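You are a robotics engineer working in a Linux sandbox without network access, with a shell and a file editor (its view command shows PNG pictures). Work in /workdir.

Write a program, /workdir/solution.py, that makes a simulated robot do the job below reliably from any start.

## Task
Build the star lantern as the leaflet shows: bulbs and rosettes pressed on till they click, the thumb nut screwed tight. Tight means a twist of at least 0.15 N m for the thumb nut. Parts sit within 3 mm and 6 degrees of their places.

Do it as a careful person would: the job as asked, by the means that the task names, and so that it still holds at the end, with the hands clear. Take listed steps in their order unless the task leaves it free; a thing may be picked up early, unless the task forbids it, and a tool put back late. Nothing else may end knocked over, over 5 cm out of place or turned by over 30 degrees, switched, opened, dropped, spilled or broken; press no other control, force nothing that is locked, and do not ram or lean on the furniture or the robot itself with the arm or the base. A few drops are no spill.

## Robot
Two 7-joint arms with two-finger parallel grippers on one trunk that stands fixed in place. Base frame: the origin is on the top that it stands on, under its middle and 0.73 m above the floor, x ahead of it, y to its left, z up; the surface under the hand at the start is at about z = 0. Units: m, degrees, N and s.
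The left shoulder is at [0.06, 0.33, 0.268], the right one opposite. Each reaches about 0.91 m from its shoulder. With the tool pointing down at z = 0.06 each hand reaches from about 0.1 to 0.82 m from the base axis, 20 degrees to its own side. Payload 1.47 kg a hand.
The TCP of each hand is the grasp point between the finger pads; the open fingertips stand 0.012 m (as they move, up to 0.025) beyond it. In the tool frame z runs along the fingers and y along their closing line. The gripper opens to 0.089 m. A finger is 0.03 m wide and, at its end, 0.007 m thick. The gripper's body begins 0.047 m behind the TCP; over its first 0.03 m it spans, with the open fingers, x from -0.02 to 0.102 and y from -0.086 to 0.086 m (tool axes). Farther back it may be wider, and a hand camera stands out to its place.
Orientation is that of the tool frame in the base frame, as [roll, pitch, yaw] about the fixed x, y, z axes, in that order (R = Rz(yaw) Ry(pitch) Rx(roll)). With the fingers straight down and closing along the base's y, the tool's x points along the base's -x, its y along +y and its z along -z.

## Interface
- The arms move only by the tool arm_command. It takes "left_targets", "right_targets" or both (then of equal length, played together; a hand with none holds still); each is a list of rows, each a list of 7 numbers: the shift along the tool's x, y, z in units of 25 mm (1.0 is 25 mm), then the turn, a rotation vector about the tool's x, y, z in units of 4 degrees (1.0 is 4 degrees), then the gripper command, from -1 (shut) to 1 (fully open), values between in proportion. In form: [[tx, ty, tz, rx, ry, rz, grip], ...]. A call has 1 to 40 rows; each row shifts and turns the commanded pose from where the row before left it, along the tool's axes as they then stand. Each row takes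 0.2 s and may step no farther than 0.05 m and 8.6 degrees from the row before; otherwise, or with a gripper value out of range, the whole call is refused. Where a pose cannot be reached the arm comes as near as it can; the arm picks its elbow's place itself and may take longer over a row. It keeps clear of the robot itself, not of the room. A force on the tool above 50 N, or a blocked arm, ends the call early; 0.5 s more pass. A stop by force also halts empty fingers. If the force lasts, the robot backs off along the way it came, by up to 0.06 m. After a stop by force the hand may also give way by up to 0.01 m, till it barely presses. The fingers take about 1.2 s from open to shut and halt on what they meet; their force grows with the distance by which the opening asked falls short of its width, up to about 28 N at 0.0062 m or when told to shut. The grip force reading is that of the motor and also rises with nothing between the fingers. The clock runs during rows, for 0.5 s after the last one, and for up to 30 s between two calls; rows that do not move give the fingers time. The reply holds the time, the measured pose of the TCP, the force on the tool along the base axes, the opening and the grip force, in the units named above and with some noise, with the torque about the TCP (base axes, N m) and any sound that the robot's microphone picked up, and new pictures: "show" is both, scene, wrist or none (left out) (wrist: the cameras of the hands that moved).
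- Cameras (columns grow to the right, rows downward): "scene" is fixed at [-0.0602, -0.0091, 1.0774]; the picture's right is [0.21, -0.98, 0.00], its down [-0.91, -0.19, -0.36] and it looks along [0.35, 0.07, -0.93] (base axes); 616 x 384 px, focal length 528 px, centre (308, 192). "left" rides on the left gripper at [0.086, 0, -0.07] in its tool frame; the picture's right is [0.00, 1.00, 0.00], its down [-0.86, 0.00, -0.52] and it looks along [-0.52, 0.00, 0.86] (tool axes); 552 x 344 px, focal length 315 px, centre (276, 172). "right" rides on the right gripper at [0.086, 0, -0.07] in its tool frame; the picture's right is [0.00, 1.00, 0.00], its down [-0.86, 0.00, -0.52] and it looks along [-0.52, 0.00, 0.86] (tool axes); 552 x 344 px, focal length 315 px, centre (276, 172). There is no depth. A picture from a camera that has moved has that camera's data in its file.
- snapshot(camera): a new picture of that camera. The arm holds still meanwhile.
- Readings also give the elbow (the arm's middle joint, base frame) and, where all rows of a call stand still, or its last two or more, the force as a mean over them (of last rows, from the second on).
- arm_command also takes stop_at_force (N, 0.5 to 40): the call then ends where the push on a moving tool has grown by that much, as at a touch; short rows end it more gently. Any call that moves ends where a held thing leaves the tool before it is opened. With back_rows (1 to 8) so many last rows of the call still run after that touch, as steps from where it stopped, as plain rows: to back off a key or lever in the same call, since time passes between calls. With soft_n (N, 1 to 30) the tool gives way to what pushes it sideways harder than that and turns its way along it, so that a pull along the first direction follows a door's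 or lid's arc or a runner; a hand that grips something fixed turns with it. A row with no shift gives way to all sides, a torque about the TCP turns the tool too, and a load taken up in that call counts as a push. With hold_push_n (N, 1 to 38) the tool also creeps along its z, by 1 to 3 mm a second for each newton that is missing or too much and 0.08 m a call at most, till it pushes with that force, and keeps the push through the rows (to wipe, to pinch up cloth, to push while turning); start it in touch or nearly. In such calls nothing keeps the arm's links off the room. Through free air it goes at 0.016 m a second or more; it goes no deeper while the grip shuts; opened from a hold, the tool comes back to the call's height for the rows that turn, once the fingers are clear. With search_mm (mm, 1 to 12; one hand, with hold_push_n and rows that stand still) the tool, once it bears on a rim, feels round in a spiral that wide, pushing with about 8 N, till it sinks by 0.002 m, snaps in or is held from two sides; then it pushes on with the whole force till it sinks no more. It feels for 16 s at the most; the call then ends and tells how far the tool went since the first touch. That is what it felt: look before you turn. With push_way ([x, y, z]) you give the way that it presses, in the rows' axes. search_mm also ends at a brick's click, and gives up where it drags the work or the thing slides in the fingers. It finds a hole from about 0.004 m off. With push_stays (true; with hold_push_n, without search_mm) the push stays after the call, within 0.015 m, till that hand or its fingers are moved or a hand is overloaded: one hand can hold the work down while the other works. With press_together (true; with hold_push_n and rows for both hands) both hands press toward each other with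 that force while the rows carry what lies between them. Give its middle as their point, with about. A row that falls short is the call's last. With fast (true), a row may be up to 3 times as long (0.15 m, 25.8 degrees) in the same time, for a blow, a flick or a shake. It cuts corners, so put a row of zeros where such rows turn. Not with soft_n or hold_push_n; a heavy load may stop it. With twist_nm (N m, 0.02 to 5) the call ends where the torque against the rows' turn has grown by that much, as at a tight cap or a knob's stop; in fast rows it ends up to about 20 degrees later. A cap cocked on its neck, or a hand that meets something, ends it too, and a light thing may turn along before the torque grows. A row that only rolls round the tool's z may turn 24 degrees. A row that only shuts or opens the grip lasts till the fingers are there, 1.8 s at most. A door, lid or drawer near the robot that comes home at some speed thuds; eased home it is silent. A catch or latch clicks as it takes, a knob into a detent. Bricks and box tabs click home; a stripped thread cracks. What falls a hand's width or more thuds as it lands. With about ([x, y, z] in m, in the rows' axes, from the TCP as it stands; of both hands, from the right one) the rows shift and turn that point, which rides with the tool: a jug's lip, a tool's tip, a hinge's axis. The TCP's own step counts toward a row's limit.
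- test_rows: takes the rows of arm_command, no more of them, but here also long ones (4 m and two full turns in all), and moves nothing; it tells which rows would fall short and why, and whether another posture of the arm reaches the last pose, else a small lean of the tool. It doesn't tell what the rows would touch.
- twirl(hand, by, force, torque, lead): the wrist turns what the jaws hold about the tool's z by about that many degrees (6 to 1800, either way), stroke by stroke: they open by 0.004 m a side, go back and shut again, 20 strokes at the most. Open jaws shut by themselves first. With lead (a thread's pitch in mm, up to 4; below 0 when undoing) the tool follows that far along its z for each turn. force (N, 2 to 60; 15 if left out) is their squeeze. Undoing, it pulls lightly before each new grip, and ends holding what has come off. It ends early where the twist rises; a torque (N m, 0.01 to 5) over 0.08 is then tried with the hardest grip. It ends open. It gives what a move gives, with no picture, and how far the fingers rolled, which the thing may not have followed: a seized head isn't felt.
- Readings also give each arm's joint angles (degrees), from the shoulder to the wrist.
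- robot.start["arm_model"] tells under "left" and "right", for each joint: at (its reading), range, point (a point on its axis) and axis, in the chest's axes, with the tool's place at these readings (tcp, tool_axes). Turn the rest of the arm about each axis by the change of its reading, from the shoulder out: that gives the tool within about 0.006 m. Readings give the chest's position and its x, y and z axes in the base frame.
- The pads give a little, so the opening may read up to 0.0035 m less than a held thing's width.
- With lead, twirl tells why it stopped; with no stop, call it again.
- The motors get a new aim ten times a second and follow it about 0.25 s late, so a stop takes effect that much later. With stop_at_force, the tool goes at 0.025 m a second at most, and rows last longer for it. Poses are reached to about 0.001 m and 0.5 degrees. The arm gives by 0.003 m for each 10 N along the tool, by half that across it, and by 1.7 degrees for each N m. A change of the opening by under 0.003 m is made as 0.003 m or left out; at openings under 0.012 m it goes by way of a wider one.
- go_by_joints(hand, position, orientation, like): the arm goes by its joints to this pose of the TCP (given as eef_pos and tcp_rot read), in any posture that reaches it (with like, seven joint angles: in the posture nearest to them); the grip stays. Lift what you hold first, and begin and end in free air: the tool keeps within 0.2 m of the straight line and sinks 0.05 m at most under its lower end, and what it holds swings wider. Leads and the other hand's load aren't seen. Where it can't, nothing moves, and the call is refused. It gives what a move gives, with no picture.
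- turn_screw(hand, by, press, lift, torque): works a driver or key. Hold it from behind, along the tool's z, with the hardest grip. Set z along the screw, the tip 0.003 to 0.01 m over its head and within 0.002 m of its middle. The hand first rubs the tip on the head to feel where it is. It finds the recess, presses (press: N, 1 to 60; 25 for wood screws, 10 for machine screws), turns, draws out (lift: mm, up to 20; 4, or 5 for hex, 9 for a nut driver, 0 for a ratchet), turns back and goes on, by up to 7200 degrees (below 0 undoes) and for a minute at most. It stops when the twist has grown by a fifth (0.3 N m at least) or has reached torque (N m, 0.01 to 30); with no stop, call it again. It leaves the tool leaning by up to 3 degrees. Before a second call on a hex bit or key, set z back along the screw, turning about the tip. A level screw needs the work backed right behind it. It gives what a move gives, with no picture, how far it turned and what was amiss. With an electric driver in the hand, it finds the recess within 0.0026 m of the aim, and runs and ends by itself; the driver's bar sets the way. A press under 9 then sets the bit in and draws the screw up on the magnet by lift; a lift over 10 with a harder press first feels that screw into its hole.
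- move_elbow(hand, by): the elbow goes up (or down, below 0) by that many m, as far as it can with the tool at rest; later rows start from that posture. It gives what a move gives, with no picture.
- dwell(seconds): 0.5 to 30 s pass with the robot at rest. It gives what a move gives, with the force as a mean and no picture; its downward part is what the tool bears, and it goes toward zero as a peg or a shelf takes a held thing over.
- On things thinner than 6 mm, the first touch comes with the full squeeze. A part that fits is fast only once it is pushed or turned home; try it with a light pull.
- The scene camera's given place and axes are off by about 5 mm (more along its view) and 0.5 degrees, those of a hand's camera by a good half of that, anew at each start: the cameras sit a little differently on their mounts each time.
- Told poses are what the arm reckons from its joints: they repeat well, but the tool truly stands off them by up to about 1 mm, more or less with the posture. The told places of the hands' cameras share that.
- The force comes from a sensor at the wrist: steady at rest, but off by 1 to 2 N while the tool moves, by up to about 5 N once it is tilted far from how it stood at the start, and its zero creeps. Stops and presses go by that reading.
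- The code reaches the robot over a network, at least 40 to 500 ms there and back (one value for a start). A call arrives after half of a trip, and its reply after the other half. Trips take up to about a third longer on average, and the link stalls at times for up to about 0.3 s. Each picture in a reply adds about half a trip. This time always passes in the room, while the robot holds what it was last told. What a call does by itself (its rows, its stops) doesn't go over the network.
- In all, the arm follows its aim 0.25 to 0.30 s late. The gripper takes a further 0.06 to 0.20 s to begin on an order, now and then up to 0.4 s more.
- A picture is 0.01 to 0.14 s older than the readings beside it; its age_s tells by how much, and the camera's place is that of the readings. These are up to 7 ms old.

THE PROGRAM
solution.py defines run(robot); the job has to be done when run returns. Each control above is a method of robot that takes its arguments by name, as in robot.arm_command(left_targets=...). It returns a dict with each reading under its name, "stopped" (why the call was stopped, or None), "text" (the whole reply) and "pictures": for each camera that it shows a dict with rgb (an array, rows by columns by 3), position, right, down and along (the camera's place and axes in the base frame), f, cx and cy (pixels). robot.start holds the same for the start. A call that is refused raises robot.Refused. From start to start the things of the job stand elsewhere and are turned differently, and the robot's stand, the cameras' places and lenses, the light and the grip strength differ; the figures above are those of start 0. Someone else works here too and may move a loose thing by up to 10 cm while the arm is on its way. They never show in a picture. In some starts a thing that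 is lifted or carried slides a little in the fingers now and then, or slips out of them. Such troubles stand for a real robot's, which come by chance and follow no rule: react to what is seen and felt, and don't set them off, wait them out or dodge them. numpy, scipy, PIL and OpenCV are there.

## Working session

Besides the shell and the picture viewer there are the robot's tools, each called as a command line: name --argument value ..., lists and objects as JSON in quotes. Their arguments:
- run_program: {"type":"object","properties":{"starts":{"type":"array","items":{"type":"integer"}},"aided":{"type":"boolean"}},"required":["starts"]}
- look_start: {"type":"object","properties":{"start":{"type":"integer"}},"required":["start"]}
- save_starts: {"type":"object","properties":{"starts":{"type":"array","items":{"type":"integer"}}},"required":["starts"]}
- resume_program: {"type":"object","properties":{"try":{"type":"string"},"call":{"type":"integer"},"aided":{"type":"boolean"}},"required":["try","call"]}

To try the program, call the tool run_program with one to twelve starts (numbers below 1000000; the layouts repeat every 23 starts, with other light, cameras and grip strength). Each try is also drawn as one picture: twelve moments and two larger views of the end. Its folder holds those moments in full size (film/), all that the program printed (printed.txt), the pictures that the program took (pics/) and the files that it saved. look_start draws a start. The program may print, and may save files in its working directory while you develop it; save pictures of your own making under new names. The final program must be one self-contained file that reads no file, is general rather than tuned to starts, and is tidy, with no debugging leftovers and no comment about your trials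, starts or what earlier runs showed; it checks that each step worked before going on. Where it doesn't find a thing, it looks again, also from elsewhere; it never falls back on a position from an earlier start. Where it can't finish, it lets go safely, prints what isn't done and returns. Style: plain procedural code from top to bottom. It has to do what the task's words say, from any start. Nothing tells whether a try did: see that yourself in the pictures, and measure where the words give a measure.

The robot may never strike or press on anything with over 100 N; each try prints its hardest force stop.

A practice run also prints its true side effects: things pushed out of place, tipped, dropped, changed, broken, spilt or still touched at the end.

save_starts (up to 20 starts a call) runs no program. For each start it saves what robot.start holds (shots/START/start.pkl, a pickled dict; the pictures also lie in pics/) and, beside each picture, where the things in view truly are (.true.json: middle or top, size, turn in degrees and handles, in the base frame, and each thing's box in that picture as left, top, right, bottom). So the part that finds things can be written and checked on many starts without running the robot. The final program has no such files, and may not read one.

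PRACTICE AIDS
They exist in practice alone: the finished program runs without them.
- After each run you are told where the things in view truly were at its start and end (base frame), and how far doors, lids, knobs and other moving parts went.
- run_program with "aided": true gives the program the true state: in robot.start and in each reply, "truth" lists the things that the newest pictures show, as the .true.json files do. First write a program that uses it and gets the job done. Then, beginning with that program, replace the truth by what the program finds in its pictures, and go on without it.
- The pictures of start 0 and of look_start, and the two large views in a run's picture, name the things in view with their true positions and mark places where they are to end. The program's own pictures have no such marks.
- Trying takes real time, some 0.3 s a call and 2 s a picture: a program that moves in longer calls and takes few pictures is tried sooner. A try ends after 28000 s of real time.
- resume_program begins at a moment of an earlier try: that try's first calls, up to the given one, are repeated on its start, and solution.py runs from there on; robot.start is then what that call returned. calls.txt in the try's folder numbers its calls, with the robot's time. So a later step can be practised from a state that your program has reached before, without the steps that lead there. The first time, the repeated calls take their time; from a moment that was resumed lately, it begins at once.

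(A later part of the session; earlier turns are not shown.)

View /workdir/v/a.png

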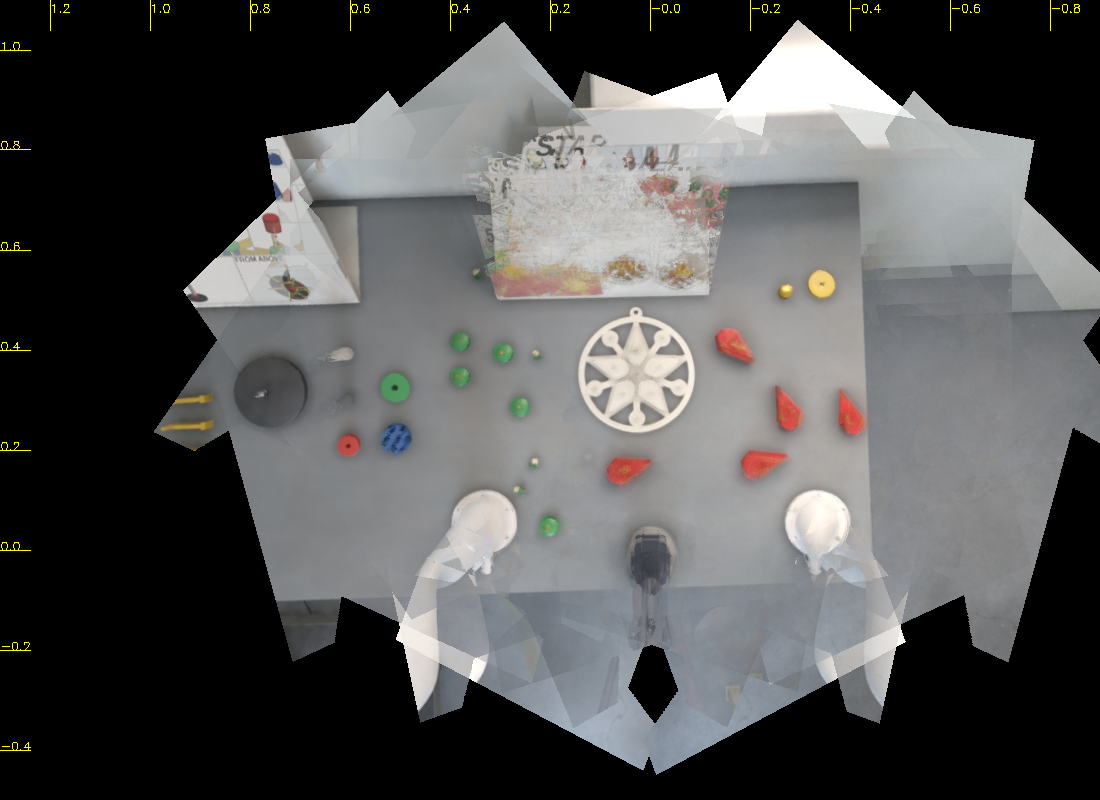

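```bash
cd /workdir && ls && wc -l src/*.py && cat build.sh
```

```text
arm0.pkl
arm1.pkl
build.sh
cal.pkl
dev.py
e1.py
ed.py
ex1.py
ex10.py
ex11.py
ex2.py
ex3.py
ex4.py
ex5.py
ex6.py
ex7.py
ex8.py
ex9.py
exlib.py
kin.py
lg.sh
mont.py
old22
pics
resume.py
runs
shots
sm.sh
solution.py
src
start0
stats.py
t1.py
t10.py
t11.py
t12.py
t13.py
t14.py
t15.py
t16.py
t17.py
t18.py
t19.py
t2.py
t20.py
t21.py
t22.py
t23.py
t24.py
t25.py
t26.py
t27.py
t28.py
t29.py
t3.py
t30.py
t31.py
t32.py
t33.py
t34.py
t35.py
t36.py
t37.py
t38.py
t39.py
t4.py
t40.py
t41.py
t42.py
t43.py
t44.py
t45.py
t5.py
t6.py
t7.py
t8.py
t9.py
v
viz.py
  144 src/1_head.py
  327 src/2_arm.py
  420 src/3_vision.py
  654 src/4_job.py
   81 src/9_debug.py
 1626 total
cd /workdir; cat src/1_head.py src/2_arm.py src/3_vision.py src/4_job.py > solution.py
[ "$1" = dbg ] && cat src/9_debug.py >> solution.py
python3 -c "import solution"
```

```bash
cd /workdir && cat src/1_head.py src/2_arm.py
```

```text
"""Builds the star lantern: bulbs, star points, rosettes, centre disc and thumb nut, in that order.

Everything is found with the hand cameras, which are first calibrated on the lantern frame.
Lengths are in metres and angles in degrees. A thing's pose is (x, y, z, yaw, pitch, roll) of its foot.
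"""
import cv2
import numpy as np
from scipy.optimize import least_squares, minimize
from scipy.spatial import ConvexHull
from scipy.spatial.transform import Rotation as Rot

# ---------------------------------------------------------------- what is known beforehand

SIDE = {'left': 1, 'right': -1}
OTHER = {'left': 'right', 'right': 'left'}
UP = np.array([0., 0, 1])
FULL_OPENING = 0.0888
CAMERA_AT = np.array([0.086, 0, -0.07])
FINGER_WIDTH = 0.03
TRAVEL_HEIGHT = 0.14
TAKING_PLAY, LEAVING_PLAY = 0.011, 0.007  # how much wider than a part the jaws open

FRAME_RADIUS, PLATE_TOP, STUD_TOP = 0.115, 0.006, 0.058
LEAFLET_WIDTH, LEAFLET_DEPTH, LEAFLET_HEIGHT, LEAFLET_LEAN = 0.42, 0.193, 0.265, 0.153
SOCKET_LENGTH, BULB_LENGTH, FIN_LENGTH = 0.009, 0.018, 0.024
THREAD_PITCH = 0.0013
TWIST_AIMED_AT, TWIST_ACCEPTED = 0.28, 0.2  # N m, both well over the 0.15 that counts as tight

# For each kind of part, in the leaflet's order:
#   profile  (radius, height) pairs of a round part       width   what the jaws close on
#   hold     the fingertips' height over its foot         seat    (radius, bearing, height) on the frame
#   entry    how far over its seat it may first touch     engaged how near its seat it comes once it has found it
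#   body     the height up to which it has its colour     clicks  whether it has to be pressed home
KINDS = {
    'bulb': dict(
        count=5, colour='dull green', clicks=True, width=0.014, hold=0.003, seat=(0.048, 0, 0.011), entry=0.006, engaged=0.0038,
        body=SOCKET_LENGTH, profile=[(0.007, 0), (0.007, SOCKET_LENGTH), (0.0066, 0.0132), (0.0051, 0.0157), (0.0025, 0.0178)]),
    'star point': dict(
        count=5, colour='red', clicks=False, width=0.012, hold=0.028, seat=(0.052, 0, 0.006), entry=0.027, engaged=0.0022,
        body=0.0266, corners=[(-0.038, 0.0095), (-0.0146, 0.0263), (0.0542, 0.0001)], top=0.039),
    'rosette': dict(
        count=5, colour='green', clicks=True, width=0.036, hold=0.003, seat=(0.088, 36, 0.006), entry=0.008, engaged=0.004,
        body=0.012, profile=[(0.0182, 0), (0.019, 0.0111), (0.004, 0.012), (0.004, 0.017)]),
    'centre disc': dict(
        count=1, colour='gold', clicks=False, width=0.054, hold=0.003, seat=(0, 0, 0.0335), entry=0.025, engaged=0.0028,
        body=0.012, profile=[(0.027, 0), (0.027, 0.0107), (0.025, 0.012)]),
    'thumb nut': dict(
        count=1, colour='gold', clicks=False, width=0.026, hold=0.006, seat=(0, 0, 0.0455), entry=0.013, engaged=0.01,
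        body=0.023, profile=[(0.0136, 0), (0.0134, 0.018), (0.004, 0.023)]),
}

# ---------------------------------------------------------------- what is learnt while working

LINK = {}    # the robot, its newest readings and the sounds heard
ARM = {}     # for each hand: its kinematics, commanded pose, opening and camera correction
SCENE = {}   # the frame, the leaflet, the loose parts, other things, and the seats that are filled


# ---------------------------------------------------------------- geometry

def wrap(angle):
    return (np.asarray(angle) + 180) % 360 - 180


def bearing(vector):
    return np.degrees(np.arctan2(vector[..., 1], vector[..., 0]))


def toward(angle):
    """Level unit vectors with these bearings."""
    angle = np.radians(angle)
    return np.stack([np.cos(angle), np.sin(angle), 0 * angle], -1)


def apart(a, b):
    return np.linalg.norm(np.subtract(a[:2], b[:2]))


def turned(yaw, pitch=0, roll=0):
    return Rot.from_euler('ZYX', [yaw, pitch, roll], degrees=True).as_matrix()


def pointing(heading, tilt=0):
    """Tool axes with the camera on the side of `heading` and the fingers swung that way by `tilt` from straight down."""
    return turned(heading, -tilt, 180)


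def placed(pose, points):
    return np.asarray(points) @ turned(*pose[3:]).T + pose[:3]


def shape(kind):
    """Points whose convex hull is the part's body."""
    spec = KINDS[kind]
    if 'corners' in spec:
        return np.array([(x, s * y, z) for x, y in spec['corners'] for s in (1, -1) for z in (0, spec['body'])])
    return np.vstack([r * toward(np.arange(0, 360, 10)) + z * UP for r, z in spec['profile']])


def pieces(kind):
    """Points whose hulls are the part's coloured body and what stands on that: glass, fin or bead."""
    spec, points = KINDS[kind], shape(kind)
    if 'corners' in spec:
        return points, np.array([(x * FIN_LENGTH / 2, y * spec['width'] / 2, z)
                                 for x in (1, -1) for y in (1, -1) for z in (spec['body'], spec['top'])])
    return points[points[:, 2] <= spec['body']], points[points[:, 2] >= spec['body']]


def lying(pose):
    return abs(pose[4]) > 45


def seat_pose(kind, number, frame=None):
    radius, angle, height = KINDS[kind]['seat']
    angle += 72 * number
    frame = SCENE['frame'] if frame is None else frame
    return np.array([*placed(frame, radius * toward(angle) + height * UP), frame[3] + angle, 0, 0])


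def frame_outline():
    """Points along the edges of the frame's top face, with their outward normals."""
    rim, inner, pad = toward(np.arange(8, 65, 2)), toward(np.r_[7:28:2, 45:66:2]), toward(np.r_[91:182:10, -109:-18:10])
    points = [FRAME_RADIUS * rim, 0.104 * inner, 0.088 * toward(36) + 0.016 * pad]
    normals = [rim, -inner, pad]
    for side in (1, -1):
        corner = 0.0483 * toward(36 * side)
        flank = np.array([0.114, 0, 0]) - corner
        points += [np.linspace(0.058, 0.070, 5)[:, None] * toward(36) + side * 0.006 * toward(126),
                   corner + np.linspace(0.2, 0.75, 14)[:, None] * flank]
        normals += [[side * toward(126)] * 5, [toward(bearing(flank) + 90 * side)] * 14]
    fifths = [turned(72 * k).T for k in range(5)]
    return (np.vstack([np.vstack(points) @ f for f in fifths]) + PLATE_TOP * UP,
            np.vstack([np.vstack(normals) @ f for f in fifths]))


def ground(points):
    """The height of the table or of the bare frame under these points."""
    local = (points - SCENE['frame'][:3]) @ turned(SCENE['frame'][3])
    radius, angle = np.linalg.norm(local[..., :2], axis=-1), np.abs(wrap(5 * bearing(local))) / 5
    x, y, _ = np.moveaxis(radius[..., None] * toward(angle), -1, 0)
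    u, v, _ = np.moveaxis(radius[..., None] * toward(36 - angle), -1, 0)
    to_peg, flank = np.hypot(u - 0.088, v), x + y / 0.379
    plate = (radius < FRAME_RADIUS) & ((radius > 0.104) | (to_peg < 0.016) | (v < 0.006) | (flank < 0.114))
    return np.select([np.hypot(x - 0.048, y) < 0.004, to_peg < 0.004, (flank < 0.096) & (v > 0.004), plate], [0.017, 0.014, 0.011, PLATE_TOP])

# ---------------------------------------------------------------- the arms' kinematics

def tool_pose(hand):
    reply = LINK['reply']
    return np.array(reply[hand + '_eef_pos']), Rot.from_euler('xyz', reply[hand + '_tcp_rot'], degrees=True).as_matrix()


def load_pose(hand):
    """Where the held part is now, going by where it sat in the fingers when they took it."""
    (p, R), load = tool_pose(hand), ARM[hand]['load']
    axes = R @ load['axes']
    if axes[2, 2] > 0.99:
        return np.r_[p + R @ load['at'], Rot.from_matrix(axes).as_euler('ZYX', degrees=True)]
    return np.r_[p + R @ load['at'], bearing(axes[:, 1]) - 90, np.degrees(np.arctan2(-axes[2, 0], axes[2, 2])), 0]


def joints(hand):
    return np.array(LINK['reply'][hand + '_joint angles'])


def wrist_angle(hand):
    """The last joint's angle, counted about the tool's z."""
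    return joints(hand)[6] * np.sign(ARM[hand]['axes'][6] @ ARM[hand]['tool axes'][:, 2])


def tip_length(opening):
    """How far the fingertips stand beyond the TCP; they swing on links as the jaws move."""
    return np.sqrt(0.0547 ** 2 - (opening / 2 - 0.0094) ** 2) - 0.0297


def forward(hand, q):
    """For each row of joint angles: the TCP, the tool's axes, and each joint's point and axis."""
    arm, q = ARM[hand], np.atleast_2d(q)
    R, shift = np.tile(np.eye(3), (len(q), 1, 1)), np.zeros((len(q), 3))
    points, axes = [], []
    for j in range(7):
        points.append(R @ arm['points'][j] + shift)
        axes.append(R @ arm['axes'][j])
        R = R @ Rot.from_rotvec(np.outer(q[:, j] - arm['at'][j], arm['axes'][j]), degrees=True).as_matrix()
        shift = points[-1] - R @ arm['points'][j]
    return R @ arm['tcp'] + shift, R @ arm['tool axes'], np.stack(points, 1), np.stack(axes, 1)


def postures(hand, p, R, seed=None):
    """Elbow-up joint angles for many tool poses at once, and which of the poses they reach."""
    arm = ARM[hand]
    low, high = arm['range'][:, 0] + 5, arm['range'][:, 1] - 5
    if seed is None:
        seed = np.tile([0., 10, 0, 115, 0, 55, 0], (len(p), 1))
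        seed[:, 0] = arm['axes'][0, 2] * bearing(p - 0.2 * R[:, :, 2] - arm['points'][0])
        _, start, _, axes = forward(hand, seed)
        seed[:, 6] = axes[:, 6, 2] * wrap(bearing(R[:, :, 1]) - bearing(start[:, :, 1]))
    q = seed
    for i in range(50):
        q = np.clip(q, low, high)
        tcp, tool, points, axes = forward(hand, q)
        miss = np.hstack([p - tcp, 0.25 * Rot.from_matrix(R @ tool.transpose(0, 2, 1)).as_rotvec()])
        J = np.concatenate([np.cross(axes, tcp[:, None] - points), 0.25 * axes], 2)
        pull = np.radians(np.clip(q, low + 10, high - 10) - q * [1, 1, 1.3, 1, 1, 1, 1]) * (0.3 if i < 35 else 0)
        rest = miss - np.einsum('nji,nj->ni', J, pull)
        step = pull + (J @ np.linalg.solve(J.transpose(0, 2, 1) @ J + 2e-4 * np.eye(6), rest[..., None]))[..., 0]
        q = q + np.degrees(step / np.maximum(1, np.abs(step).max(1, keepdims=True) / 0.3))
    return np.clip(q, low, high), np.linalg.norm(miss, axis=1) < 5e-4


def body_balls(hand, q, opening, load=None):
    """Balls that fill the arm from the shoulder to the fingertips: their centres for each posture, and their radii."""
    tcp, tool, points, axes = forward(hand, q)
    shoulder, elbow, wrist = points[:, 1], points[:, 3], points[:, 5]
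    _, out2, upper, out4, fore, out6, _ = -SIDE[hand] * axes.transpose(1, 0, 2)
    balls = [(shoulder, 0.06), (shoulder - 0.07 * UP, 0.055), (shoulder + 0.075 * out2, 0.06),
             (shoulder + 0.075 * out2 + 0.07 * upper, 0.05), (shoulder + 0.03 * out2 + 0.13 * upper, 0.06),
             (shoulder + 0.2 * upper, 0.05), (elbow, 0.058), (elbow - 0.065 * out4, 0.055),
             (wrist - 0.27 * fore - 0.06 * out4, 0.05), (wrist - 0.22 * fore - 0.02 * out4, 0.052),
             (wrist - 0.16 * fore, 0.046), (wrist - 0.1 * fore + 0.015 * out6, 0.046),
             (wrist - 0.05 * fore + 0.055 * out6, 0.035), (wrist + 0.055 * out6, 0.045), (wrist, 0.048)]
    half, tip = opening / 2, tip_length(opening)
    finger = [(0, 0.02, -0.1, 0.038), (0, 0.03, -0.068, 0.027), (0, half + 0.025, -0.06, 0.022),
              (0, half + 0.02, tip - 0.064, 0.02)]
    finger += [(x, half + 0.0065, tip - z, 0.009) for x in (-0.009, 0.009) for z in (0.04, 0.025)]
    finger += [(x, half + 0.0035, tip - z, 0.0045) for x in (-0.0115, 0, 0.0115) for z in (0.013, 0.005)]
    hand_balls = [(0, 0, -0.25, 0.048), (0, 0, -0.19, 0.045), (0, 0, -0.135, 0.042), (0.06, 0, -0.1, 0.018), (*CAMERA_AT, 0.026)]
    hand_balls += [(x, side * y, z, r) for x, y, z, r in finger for side in (1, -1)]
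    if load:
        length, radius, height = shape(load['kind']).max(0)
        hand_balls += [(*load['at'] + load['axes'] @ [x * (length - radius), 0, height / 2], radius + 0.004) for x in (-0.5, 1)]
    balls += [(tcp + tool @ ball[:3], ball[3]) for ball in hand_balls]
    return np.stack([centre for centre, _ in balls], 1), np.array([radius for _, radius in balls])


def posts_of(kind, pose):
    """Upright cylinders (x, y, radius, top) that cover a part."""
    if kind == 'star point':
        body = [(x, 0.0205 - 0.36 * x, KINDS[kind]['body']) for x in (-0.014, 0.002, 0.016, 0.028, 0.038, 0.046, 0.052)]
        fin = [(x, 0.006, KINDS[kind]['top']) for x in (-0.007, 0, 0.007)]
        return [(*placed(pose, [x, 0, 0])[:2], radius, pose[2] + top) for x, radius, top in body + fin]
    body = placed(pose, shape(kind))
    centre = (body.max(0) + body.min(0))[:2] / 2
    return [(*centre, np.linalg.norm(body[:, :2] - centre, axis=1).max(), body[:, 2].max())]


def posts(ignore=None):
    """Upright cylinders for everything known to stand on the table."""
    found = [(0, 0, 0.05, 0.11), (-0.07, 0, 0.045, 0.11)]
    for arm in ARM.values():
        found += [(*arm['points'][0, :2], 0.064, 0.012), (*arm['points'][0, :2], 0.055, 0.22)]
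    if SCENE['frame'] is not None:
        found.append((*SCENE['frame'][:2], 0.005, STUD_TOP))
    for part in SCENE['loose']:
        found += posts_of(part['kind'], part['pose']) if part is not ignore else []
    for kind, number in SCENE['filled']:
        found += posts_of(kind, seat_pose(kind, number)) if (kind, number) != ignore else []
    return np.array(found + [(*thing, 0.035) for thing in SCENE['others']])


def room_to_robot(hand, balls, other_posture):
    """For each posture, the room between the arm and its own shoulder, the other arm and the camera mast."""
    centres, radii = balls
    own = np.linalg.norm(centres[:, 12:, None] - centres[:, None, :6], axis=3) - radii[:6] - radii[12:, None] - 0.005
    fixed, sizes = body_balls(OTHER[hand], other_posture, ARM[OTHER[hand]]['opening'])
    mast = np.linspace([0, 0, 0.1], [-0.17, 0, 0.8], 15)
    fixed, sizes = np.vstack([fixed[0], mast]), np.r_[sizes + 0.01, [0.035] * 14, 0.15]
    rest = np.linalg.norm(centres[:, :, None] - fixed, axis=3) - sizes - radii[:, None]
    return np.minimum(own.min((1, 2)), rest.min((1, 2)))


def room_to_bases(hand, q):
    """For each posture, the room between the hand and the arms' bases. The robot reckons it with the jaws wide open."""
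    centres, radii = body_balls(hand, q, FULL_OPENING)
    bases = np.array([arm['points'][0, :2] for arm in ARM.values()])
    aside = np.linalg.norm(centres[:, 15:, None, :2] - bases, axis=3).min(2) - 0.053
    return (np.hypot(np.maximum(aside, 0), np.maximum(centres[:, 15:, 2] - 0.2, 0)) - radii[15:]).min(1)


def room_to_things(balls, ignore=None):
    """For each posture, the room between the arm and the table, the things on it and the wall."""
    centres, radii = balls[0][:, 6:], balls[1][6:]
    gaps = [centres[..., 2] + np.where(radii > 0.01, -0.008, 1)]
    standing = posts(ignore)
    aside = np.linalg.norm(centres[:, :, None, :2] - standing[:, :2], axis=3) - standing[:, 2]
    gaps.append(np.hypot(np.maximum(aside, 0), np.maximum(centres[..., 2:] - standing[:, 3], 0)).min(2))
    if SCENE['leaflet'] is not None:
        axes = turned(SCENE['leaflet'][3])
        behind, across, height = np.moveaxis((centres - SCENE['leaflet'][:3]) @ axes, 2, 0)
        slope = np.arctan2(LEAFLET_HEIGHT, LEAFLET_LEAN)
        before = np.maximum(height * np.cos(slope) - behind * np.sin(slope), height - LEAFLET_HEIGHT)
        gaps.append(np.hypot(np.maximum(before, 0), np.maximum(np.abs(across) - LEAFLET_WIDTH / 2, 0)) - 0.004)
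        gaps.append(LEAFLET_LEAN + 0.01 - behind)
        # Beyond the outermost parts the table belongs to other work, which may stand tall.
        spread = ([part['pose'][:2] for part in SCENE['loose']] + SCENE['table'] - SCENE['leaflet'][:2]) @ axes[:2, 1]
        gaps.append(np.maximum(np.minimum(across - min(spread), max(spread) - across) + 0.11, height - 0.29))
        ring = np.linalg.norm(centres[..., :2] - SCENE['frame'][:2], axis=2) - FRAME_RADIUS
        gaps.append(np.hypot(np.maximum(ring, 0), np.maximum(height - 0.02, 0)) + (radii < 0.01))
    return (np.min(gaps, 0) - radii).min(1)


# ---------------------------------------------------------------- moving

def send(hand, rows, **options):
    """Plays rows of (shift, turn) in the tool's axes, with the hand's present opening."""
    grip = float(np.clip(2 * ARM[hand]['opening'] / FULL_OPENING - 1, -1, 1))
    rows = [(np.asarray(row) / [0.025, 0.025, 0.025, 4, 4, 4]).tolist() + [grip] for row in rows]
    return received(hand, LINK['robot'].arm_command(**{hand + '_targets': rows}, **options))


def received(hand, reply):
    LINK['reply'] = reply
    LINK['clicks'] += any(line.startswith('heard') and ('snap' in line or 'click' in line) for line in reply['text'].split('\n'))
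    if reply['stopped'] or np.linalg.norm(tool_pose(hand)[0] - ARM[hand]['aim'][0]) > 0.004 + 0.001 * np.linalg.norm(felt(hand)):
        ARM[hand]['aim'] = tool_pose(hand)
    return reply


def glide(hand, p, R=None, step=0.03, **options):
    """Moves the tool along a straight line. True if it arrives."""
    start, axes = ARM[hand]['aim']
    R = axes if R is None else R
    turn = Rot.from_matrix(axes.T @ R).as_rotvec(degrees=True)
    count = min(int(max(np.linalg.norm(p - start) / step, np.linalg.norm(turn) / 5)) + 1, 40)
    rows = [np.r_[(p - start) @ axes @ Rot.from_rotvec(turn * i / count, degrees=True).as_matrix(), turn] / count
            for i in range(count)]
    ARM[hand]['aim'] = p, R
    reply = send(hand, rows, **options)
    return not reply['stopped'] and np.linalg.norm(tool_pose(hand)[0] - p) < 0.004


def roll(hand, angle, step, lead=0, **options):
    """Turns the tool about its own axis, advancing by `lead` for each full turn."""
    p, R = ARM[hand]['aim']
    count = int(abs(angle) / step) + 1
    ARM[hand]['aim'] = p + R[:, 2] * lead * angle / 360, R @ turned(angle)
    return send(hand, [np.array([0, 0, lead / 360, 0, 0, 1]) * angle / count] * count, **options)


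def rise(hand, height=TRAVEL_HEIGHT):
    p = ARM[hand]['aim'][0]
    return p[2] > height - 0.002 or glide(hand, np.r_[p[:2], height], step=0.015)


def felt(hand):
    return np.array(LINK['reply'][hand + '_contact_force'])


def give(hand):
    """How the tool yields to each newton that it bears down with: outward as well as upward."""
    return 0.00042 * (UP + 0.45 * toward(bearing(ARM[hand]['aim'][0] - ARM[hand]['points'][0])))


def push(hand, force, step=0.003):
    """One move towards bearing down with this force and with none sideways."""
    now = felt(hand)
    glide(hand, ARM[hand]['aim'][0] + (now[2] - force) * give(hand) + 0.00022 * now * [1, 1, 0], step=step)


def ease_off(hand):
    """Takes all load off the tool."""
    for _ in range(8):
        if abs(felt(hand)[2]) > 2.5 or np.linalg.norm(felt(hand)) > 5:
            push(hand, -np.sign(felt(hand)[2]))
    ARM[hand]['aim'] = tool_pose(hand)


def set_opening(hand, opening):
    """Moves the jaws and returns the width at which they end."""
    if opening != ARM[hand]['opening']:
        ARM[hand]['opening'] = opening
        send(hand, np.zeros((1, 6)))
    return LINK['reply'][hand + '_width']


def swing(hand, q):
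    """Goes to a posture by the joints, in free air, and backs off if it is stopped. True if it arrives."""
    (p,), (R,), _, _ = forward(hand, q)
    before = joints(hand)
    orientation = Rot.from_matrix(R).as_euler('xyz', degrees=True)
    try:
        reply = LINK['robot'].go_by_joints(hand=hand, position=p.tolist(), orientation=orientation.tolist(), like=q.tolist())
    except LINK['robot'].Refused:
        return False
    ARM[hand]['aim'] = p, R
    if received(hand, reply)['stopped']:
        back = before - joints(hand)
        (p,), (R,), _, _ = forward(hand, joints(hand) + back * 6 / max(np.abs(back).max(), 6))
        glide(hand, p, R, step=0.01)
    return not reply['stopped'] and np.linalg.norm(tool_pose(hand)[0] - p) < 0.01


def travel(hand, q):
    """Goes to a posture on a clear way, over raised postures if need be. True if it arrives."""
    now = joints(hand)
    if np.abs(q - now).max() < 10 and np.ptp(forward(hand, [now, q])[0], axis=0).max() < 0.003:
        return True
    first, last = (np.array([end[0], -20, 0, 112, 0, 88, end[6]]) for end in (now, q))
    arches = [[(now + q) / 2 * (1 - lift) + (first + last) / 2 * lift, q] for lift in (0.25, 0.5, 1)]
    raised = np.array([0, -10, 0, 0, 0, 0, 0])
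    for route in ([q], *arches, [last, q], [first, q], [first, last, q], [now + raised, first, last, q + raised, q]):
        way = np.vstack([np.linspace(a, b, 20) for a, b in zip([now] + route, route)])
        balls = body_balls(hand, way, LINK['reply'][hand + '_width'], ARM[hand]['load'])
        room = np.minimum(room_to_things(balls), room_to_robot(hand, balls, joints(OTHER[hand])))
        height = forward(hand, way)[0][:, 2]
        if height.min() > min(TRAVEL_HEIGHT - 0.01, *height[[0, -1]]) - 0.005 and room.min() > min(0.012, *room[[0, -1]]) - 0.002:
            return all(swing(hand, posture) for posture in route)
    return False


def parking_posture(hand, outward):
    """The arm folded high over its base and turned `outward` from straight ahead."""
    return np.array([ARM[hand]['axes'][0, 2] * SIDE[hand] * outward, -38, 0, 120, 0, 98, 0])


def ranked(plans, ignore=None):
    """The plans that the arms can follow with room to spare, best first.

    A plan has a hand, an opening, a cost, and tool poses that are joined by straight lines.
    """
    usable = []
    for hand, opening in sorted({(plan['hand'], plan['opening']) for plan in plans}):
        mine = [plan for plan in plans if (plan['hand'], plan['opening']) == (hand, opening)]
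        path, reached = [], True
        for stage in zip(*[plan['poses'] for plan in mine]):
            q, ok = postures(hand, np.array([p for p, _ in stage]), np.array([R for _, R in stage]), path[-1] if path else None)
            path.append(q)
            reached &= ok & (np.abs(q - path[0]).max(1) < 60)
        path = np.array(path)
        to_limit = np.minimum(path - ARM[hand]['range'][:, 0], ARM[hand]['range'][:, 1] - path).min((0, 2))
        strain = np.maximum(0, 1 - to_limit / 25) + np.maximum(0, 1 - path[..., 5].min(0) / 20)
        strain += np.abs(path[..., 2]).max(0) / 40 + np.abs(path[0] - joints(hand)).max(1) / 600
        balls = body_balls(hand, path.reshape(-1, 7), opening)
        parkings = [parking_posture(OTHER[hand], outward) for outward in (55, 20, 130)]
        to_bases = room_to_bases(hand, path.reshape(-1, 7))
        strain += 5 * np.maximum(0, 1 - to_bases.reshape(len(path), -1).min(0) / 0.045)
        rooms = [np.minimum(room_to_things(balls, ignore), to_bases)]
        rooms += [room_to_robot(hand, balls, parked) for parked in parkings]
        rooms = np.reshape(rooms, (len(rooms), len(path), -1)).min(1)
        crowding = np.where(rooms > 0, 1.5 * np.maximum(0, 1 - rooms / 0.02) + np.maximum(0, 1 - rooms / 0.004), np.inf)
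        bother = crowding[1:] + [[0.1 * i + 0.2 * (np.abs(parked - joints(OTHER[hand])).max() > 5)] for i, parked in enumerate(parkings)]
        cost = strain + crowding[0] + bother.min(0)
        usable += [dict(mine[i], q=path[0, i], parked=parkings[bother[:, i].argmin()], cost=mine[i]['cost'] + cost[i])
                   for i in np.flatnonzero(reached & np.isfinite(cost))]
    return sorted(usable, key=lambda plan: plan['cost'])


def in_reach(hand, poses):
    """Asks the robot whether straight lines through these poses can be followed."""
    rows, grip = [], 2 * ARM[hand]['opening'] / FULL_OPENING - 1
    for (start, axes), (p, R) in zip([ARM[hand]['aim']] + poses, poses):
        turn = Rot.from_matrix(axes.T @ R).as_rotvec(degrees=True)
        rows.append(np.r_[(p - start) @ axes / 0.025, turn / 4, grip].tolist())
    return 'fall short' not in LINK['robot'].test_rows(**{hand + '_targets': rows})['text']


def begin(plans, ignore=None):
    """Parks the idle arm and takes the other to the first pose of the best plan that works. Returns that plan or None."""
    tried = []
    for plan in ranked(plans, ignore):
        hand = plan['hand']
        if len(tried) > 15 or any(hand == old['hand'] and np.abs(plan['q'] - old['q']).max() < 12 for old in tried):
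            continue
        tried.append(plan)
        if ARM[hand]['load'] is None:
            set_opening(hand, plan['opening'])
        parked = travel(OTHER[hand], plan['parked']) or (travel(hand, parking_posture(hand, 0)) and travel(OTHER[hand], plan['parked']))
        if parked and travel(hand, plan['q']) and in_reach(hand, plan['poses']):
            return plan
    return None
```

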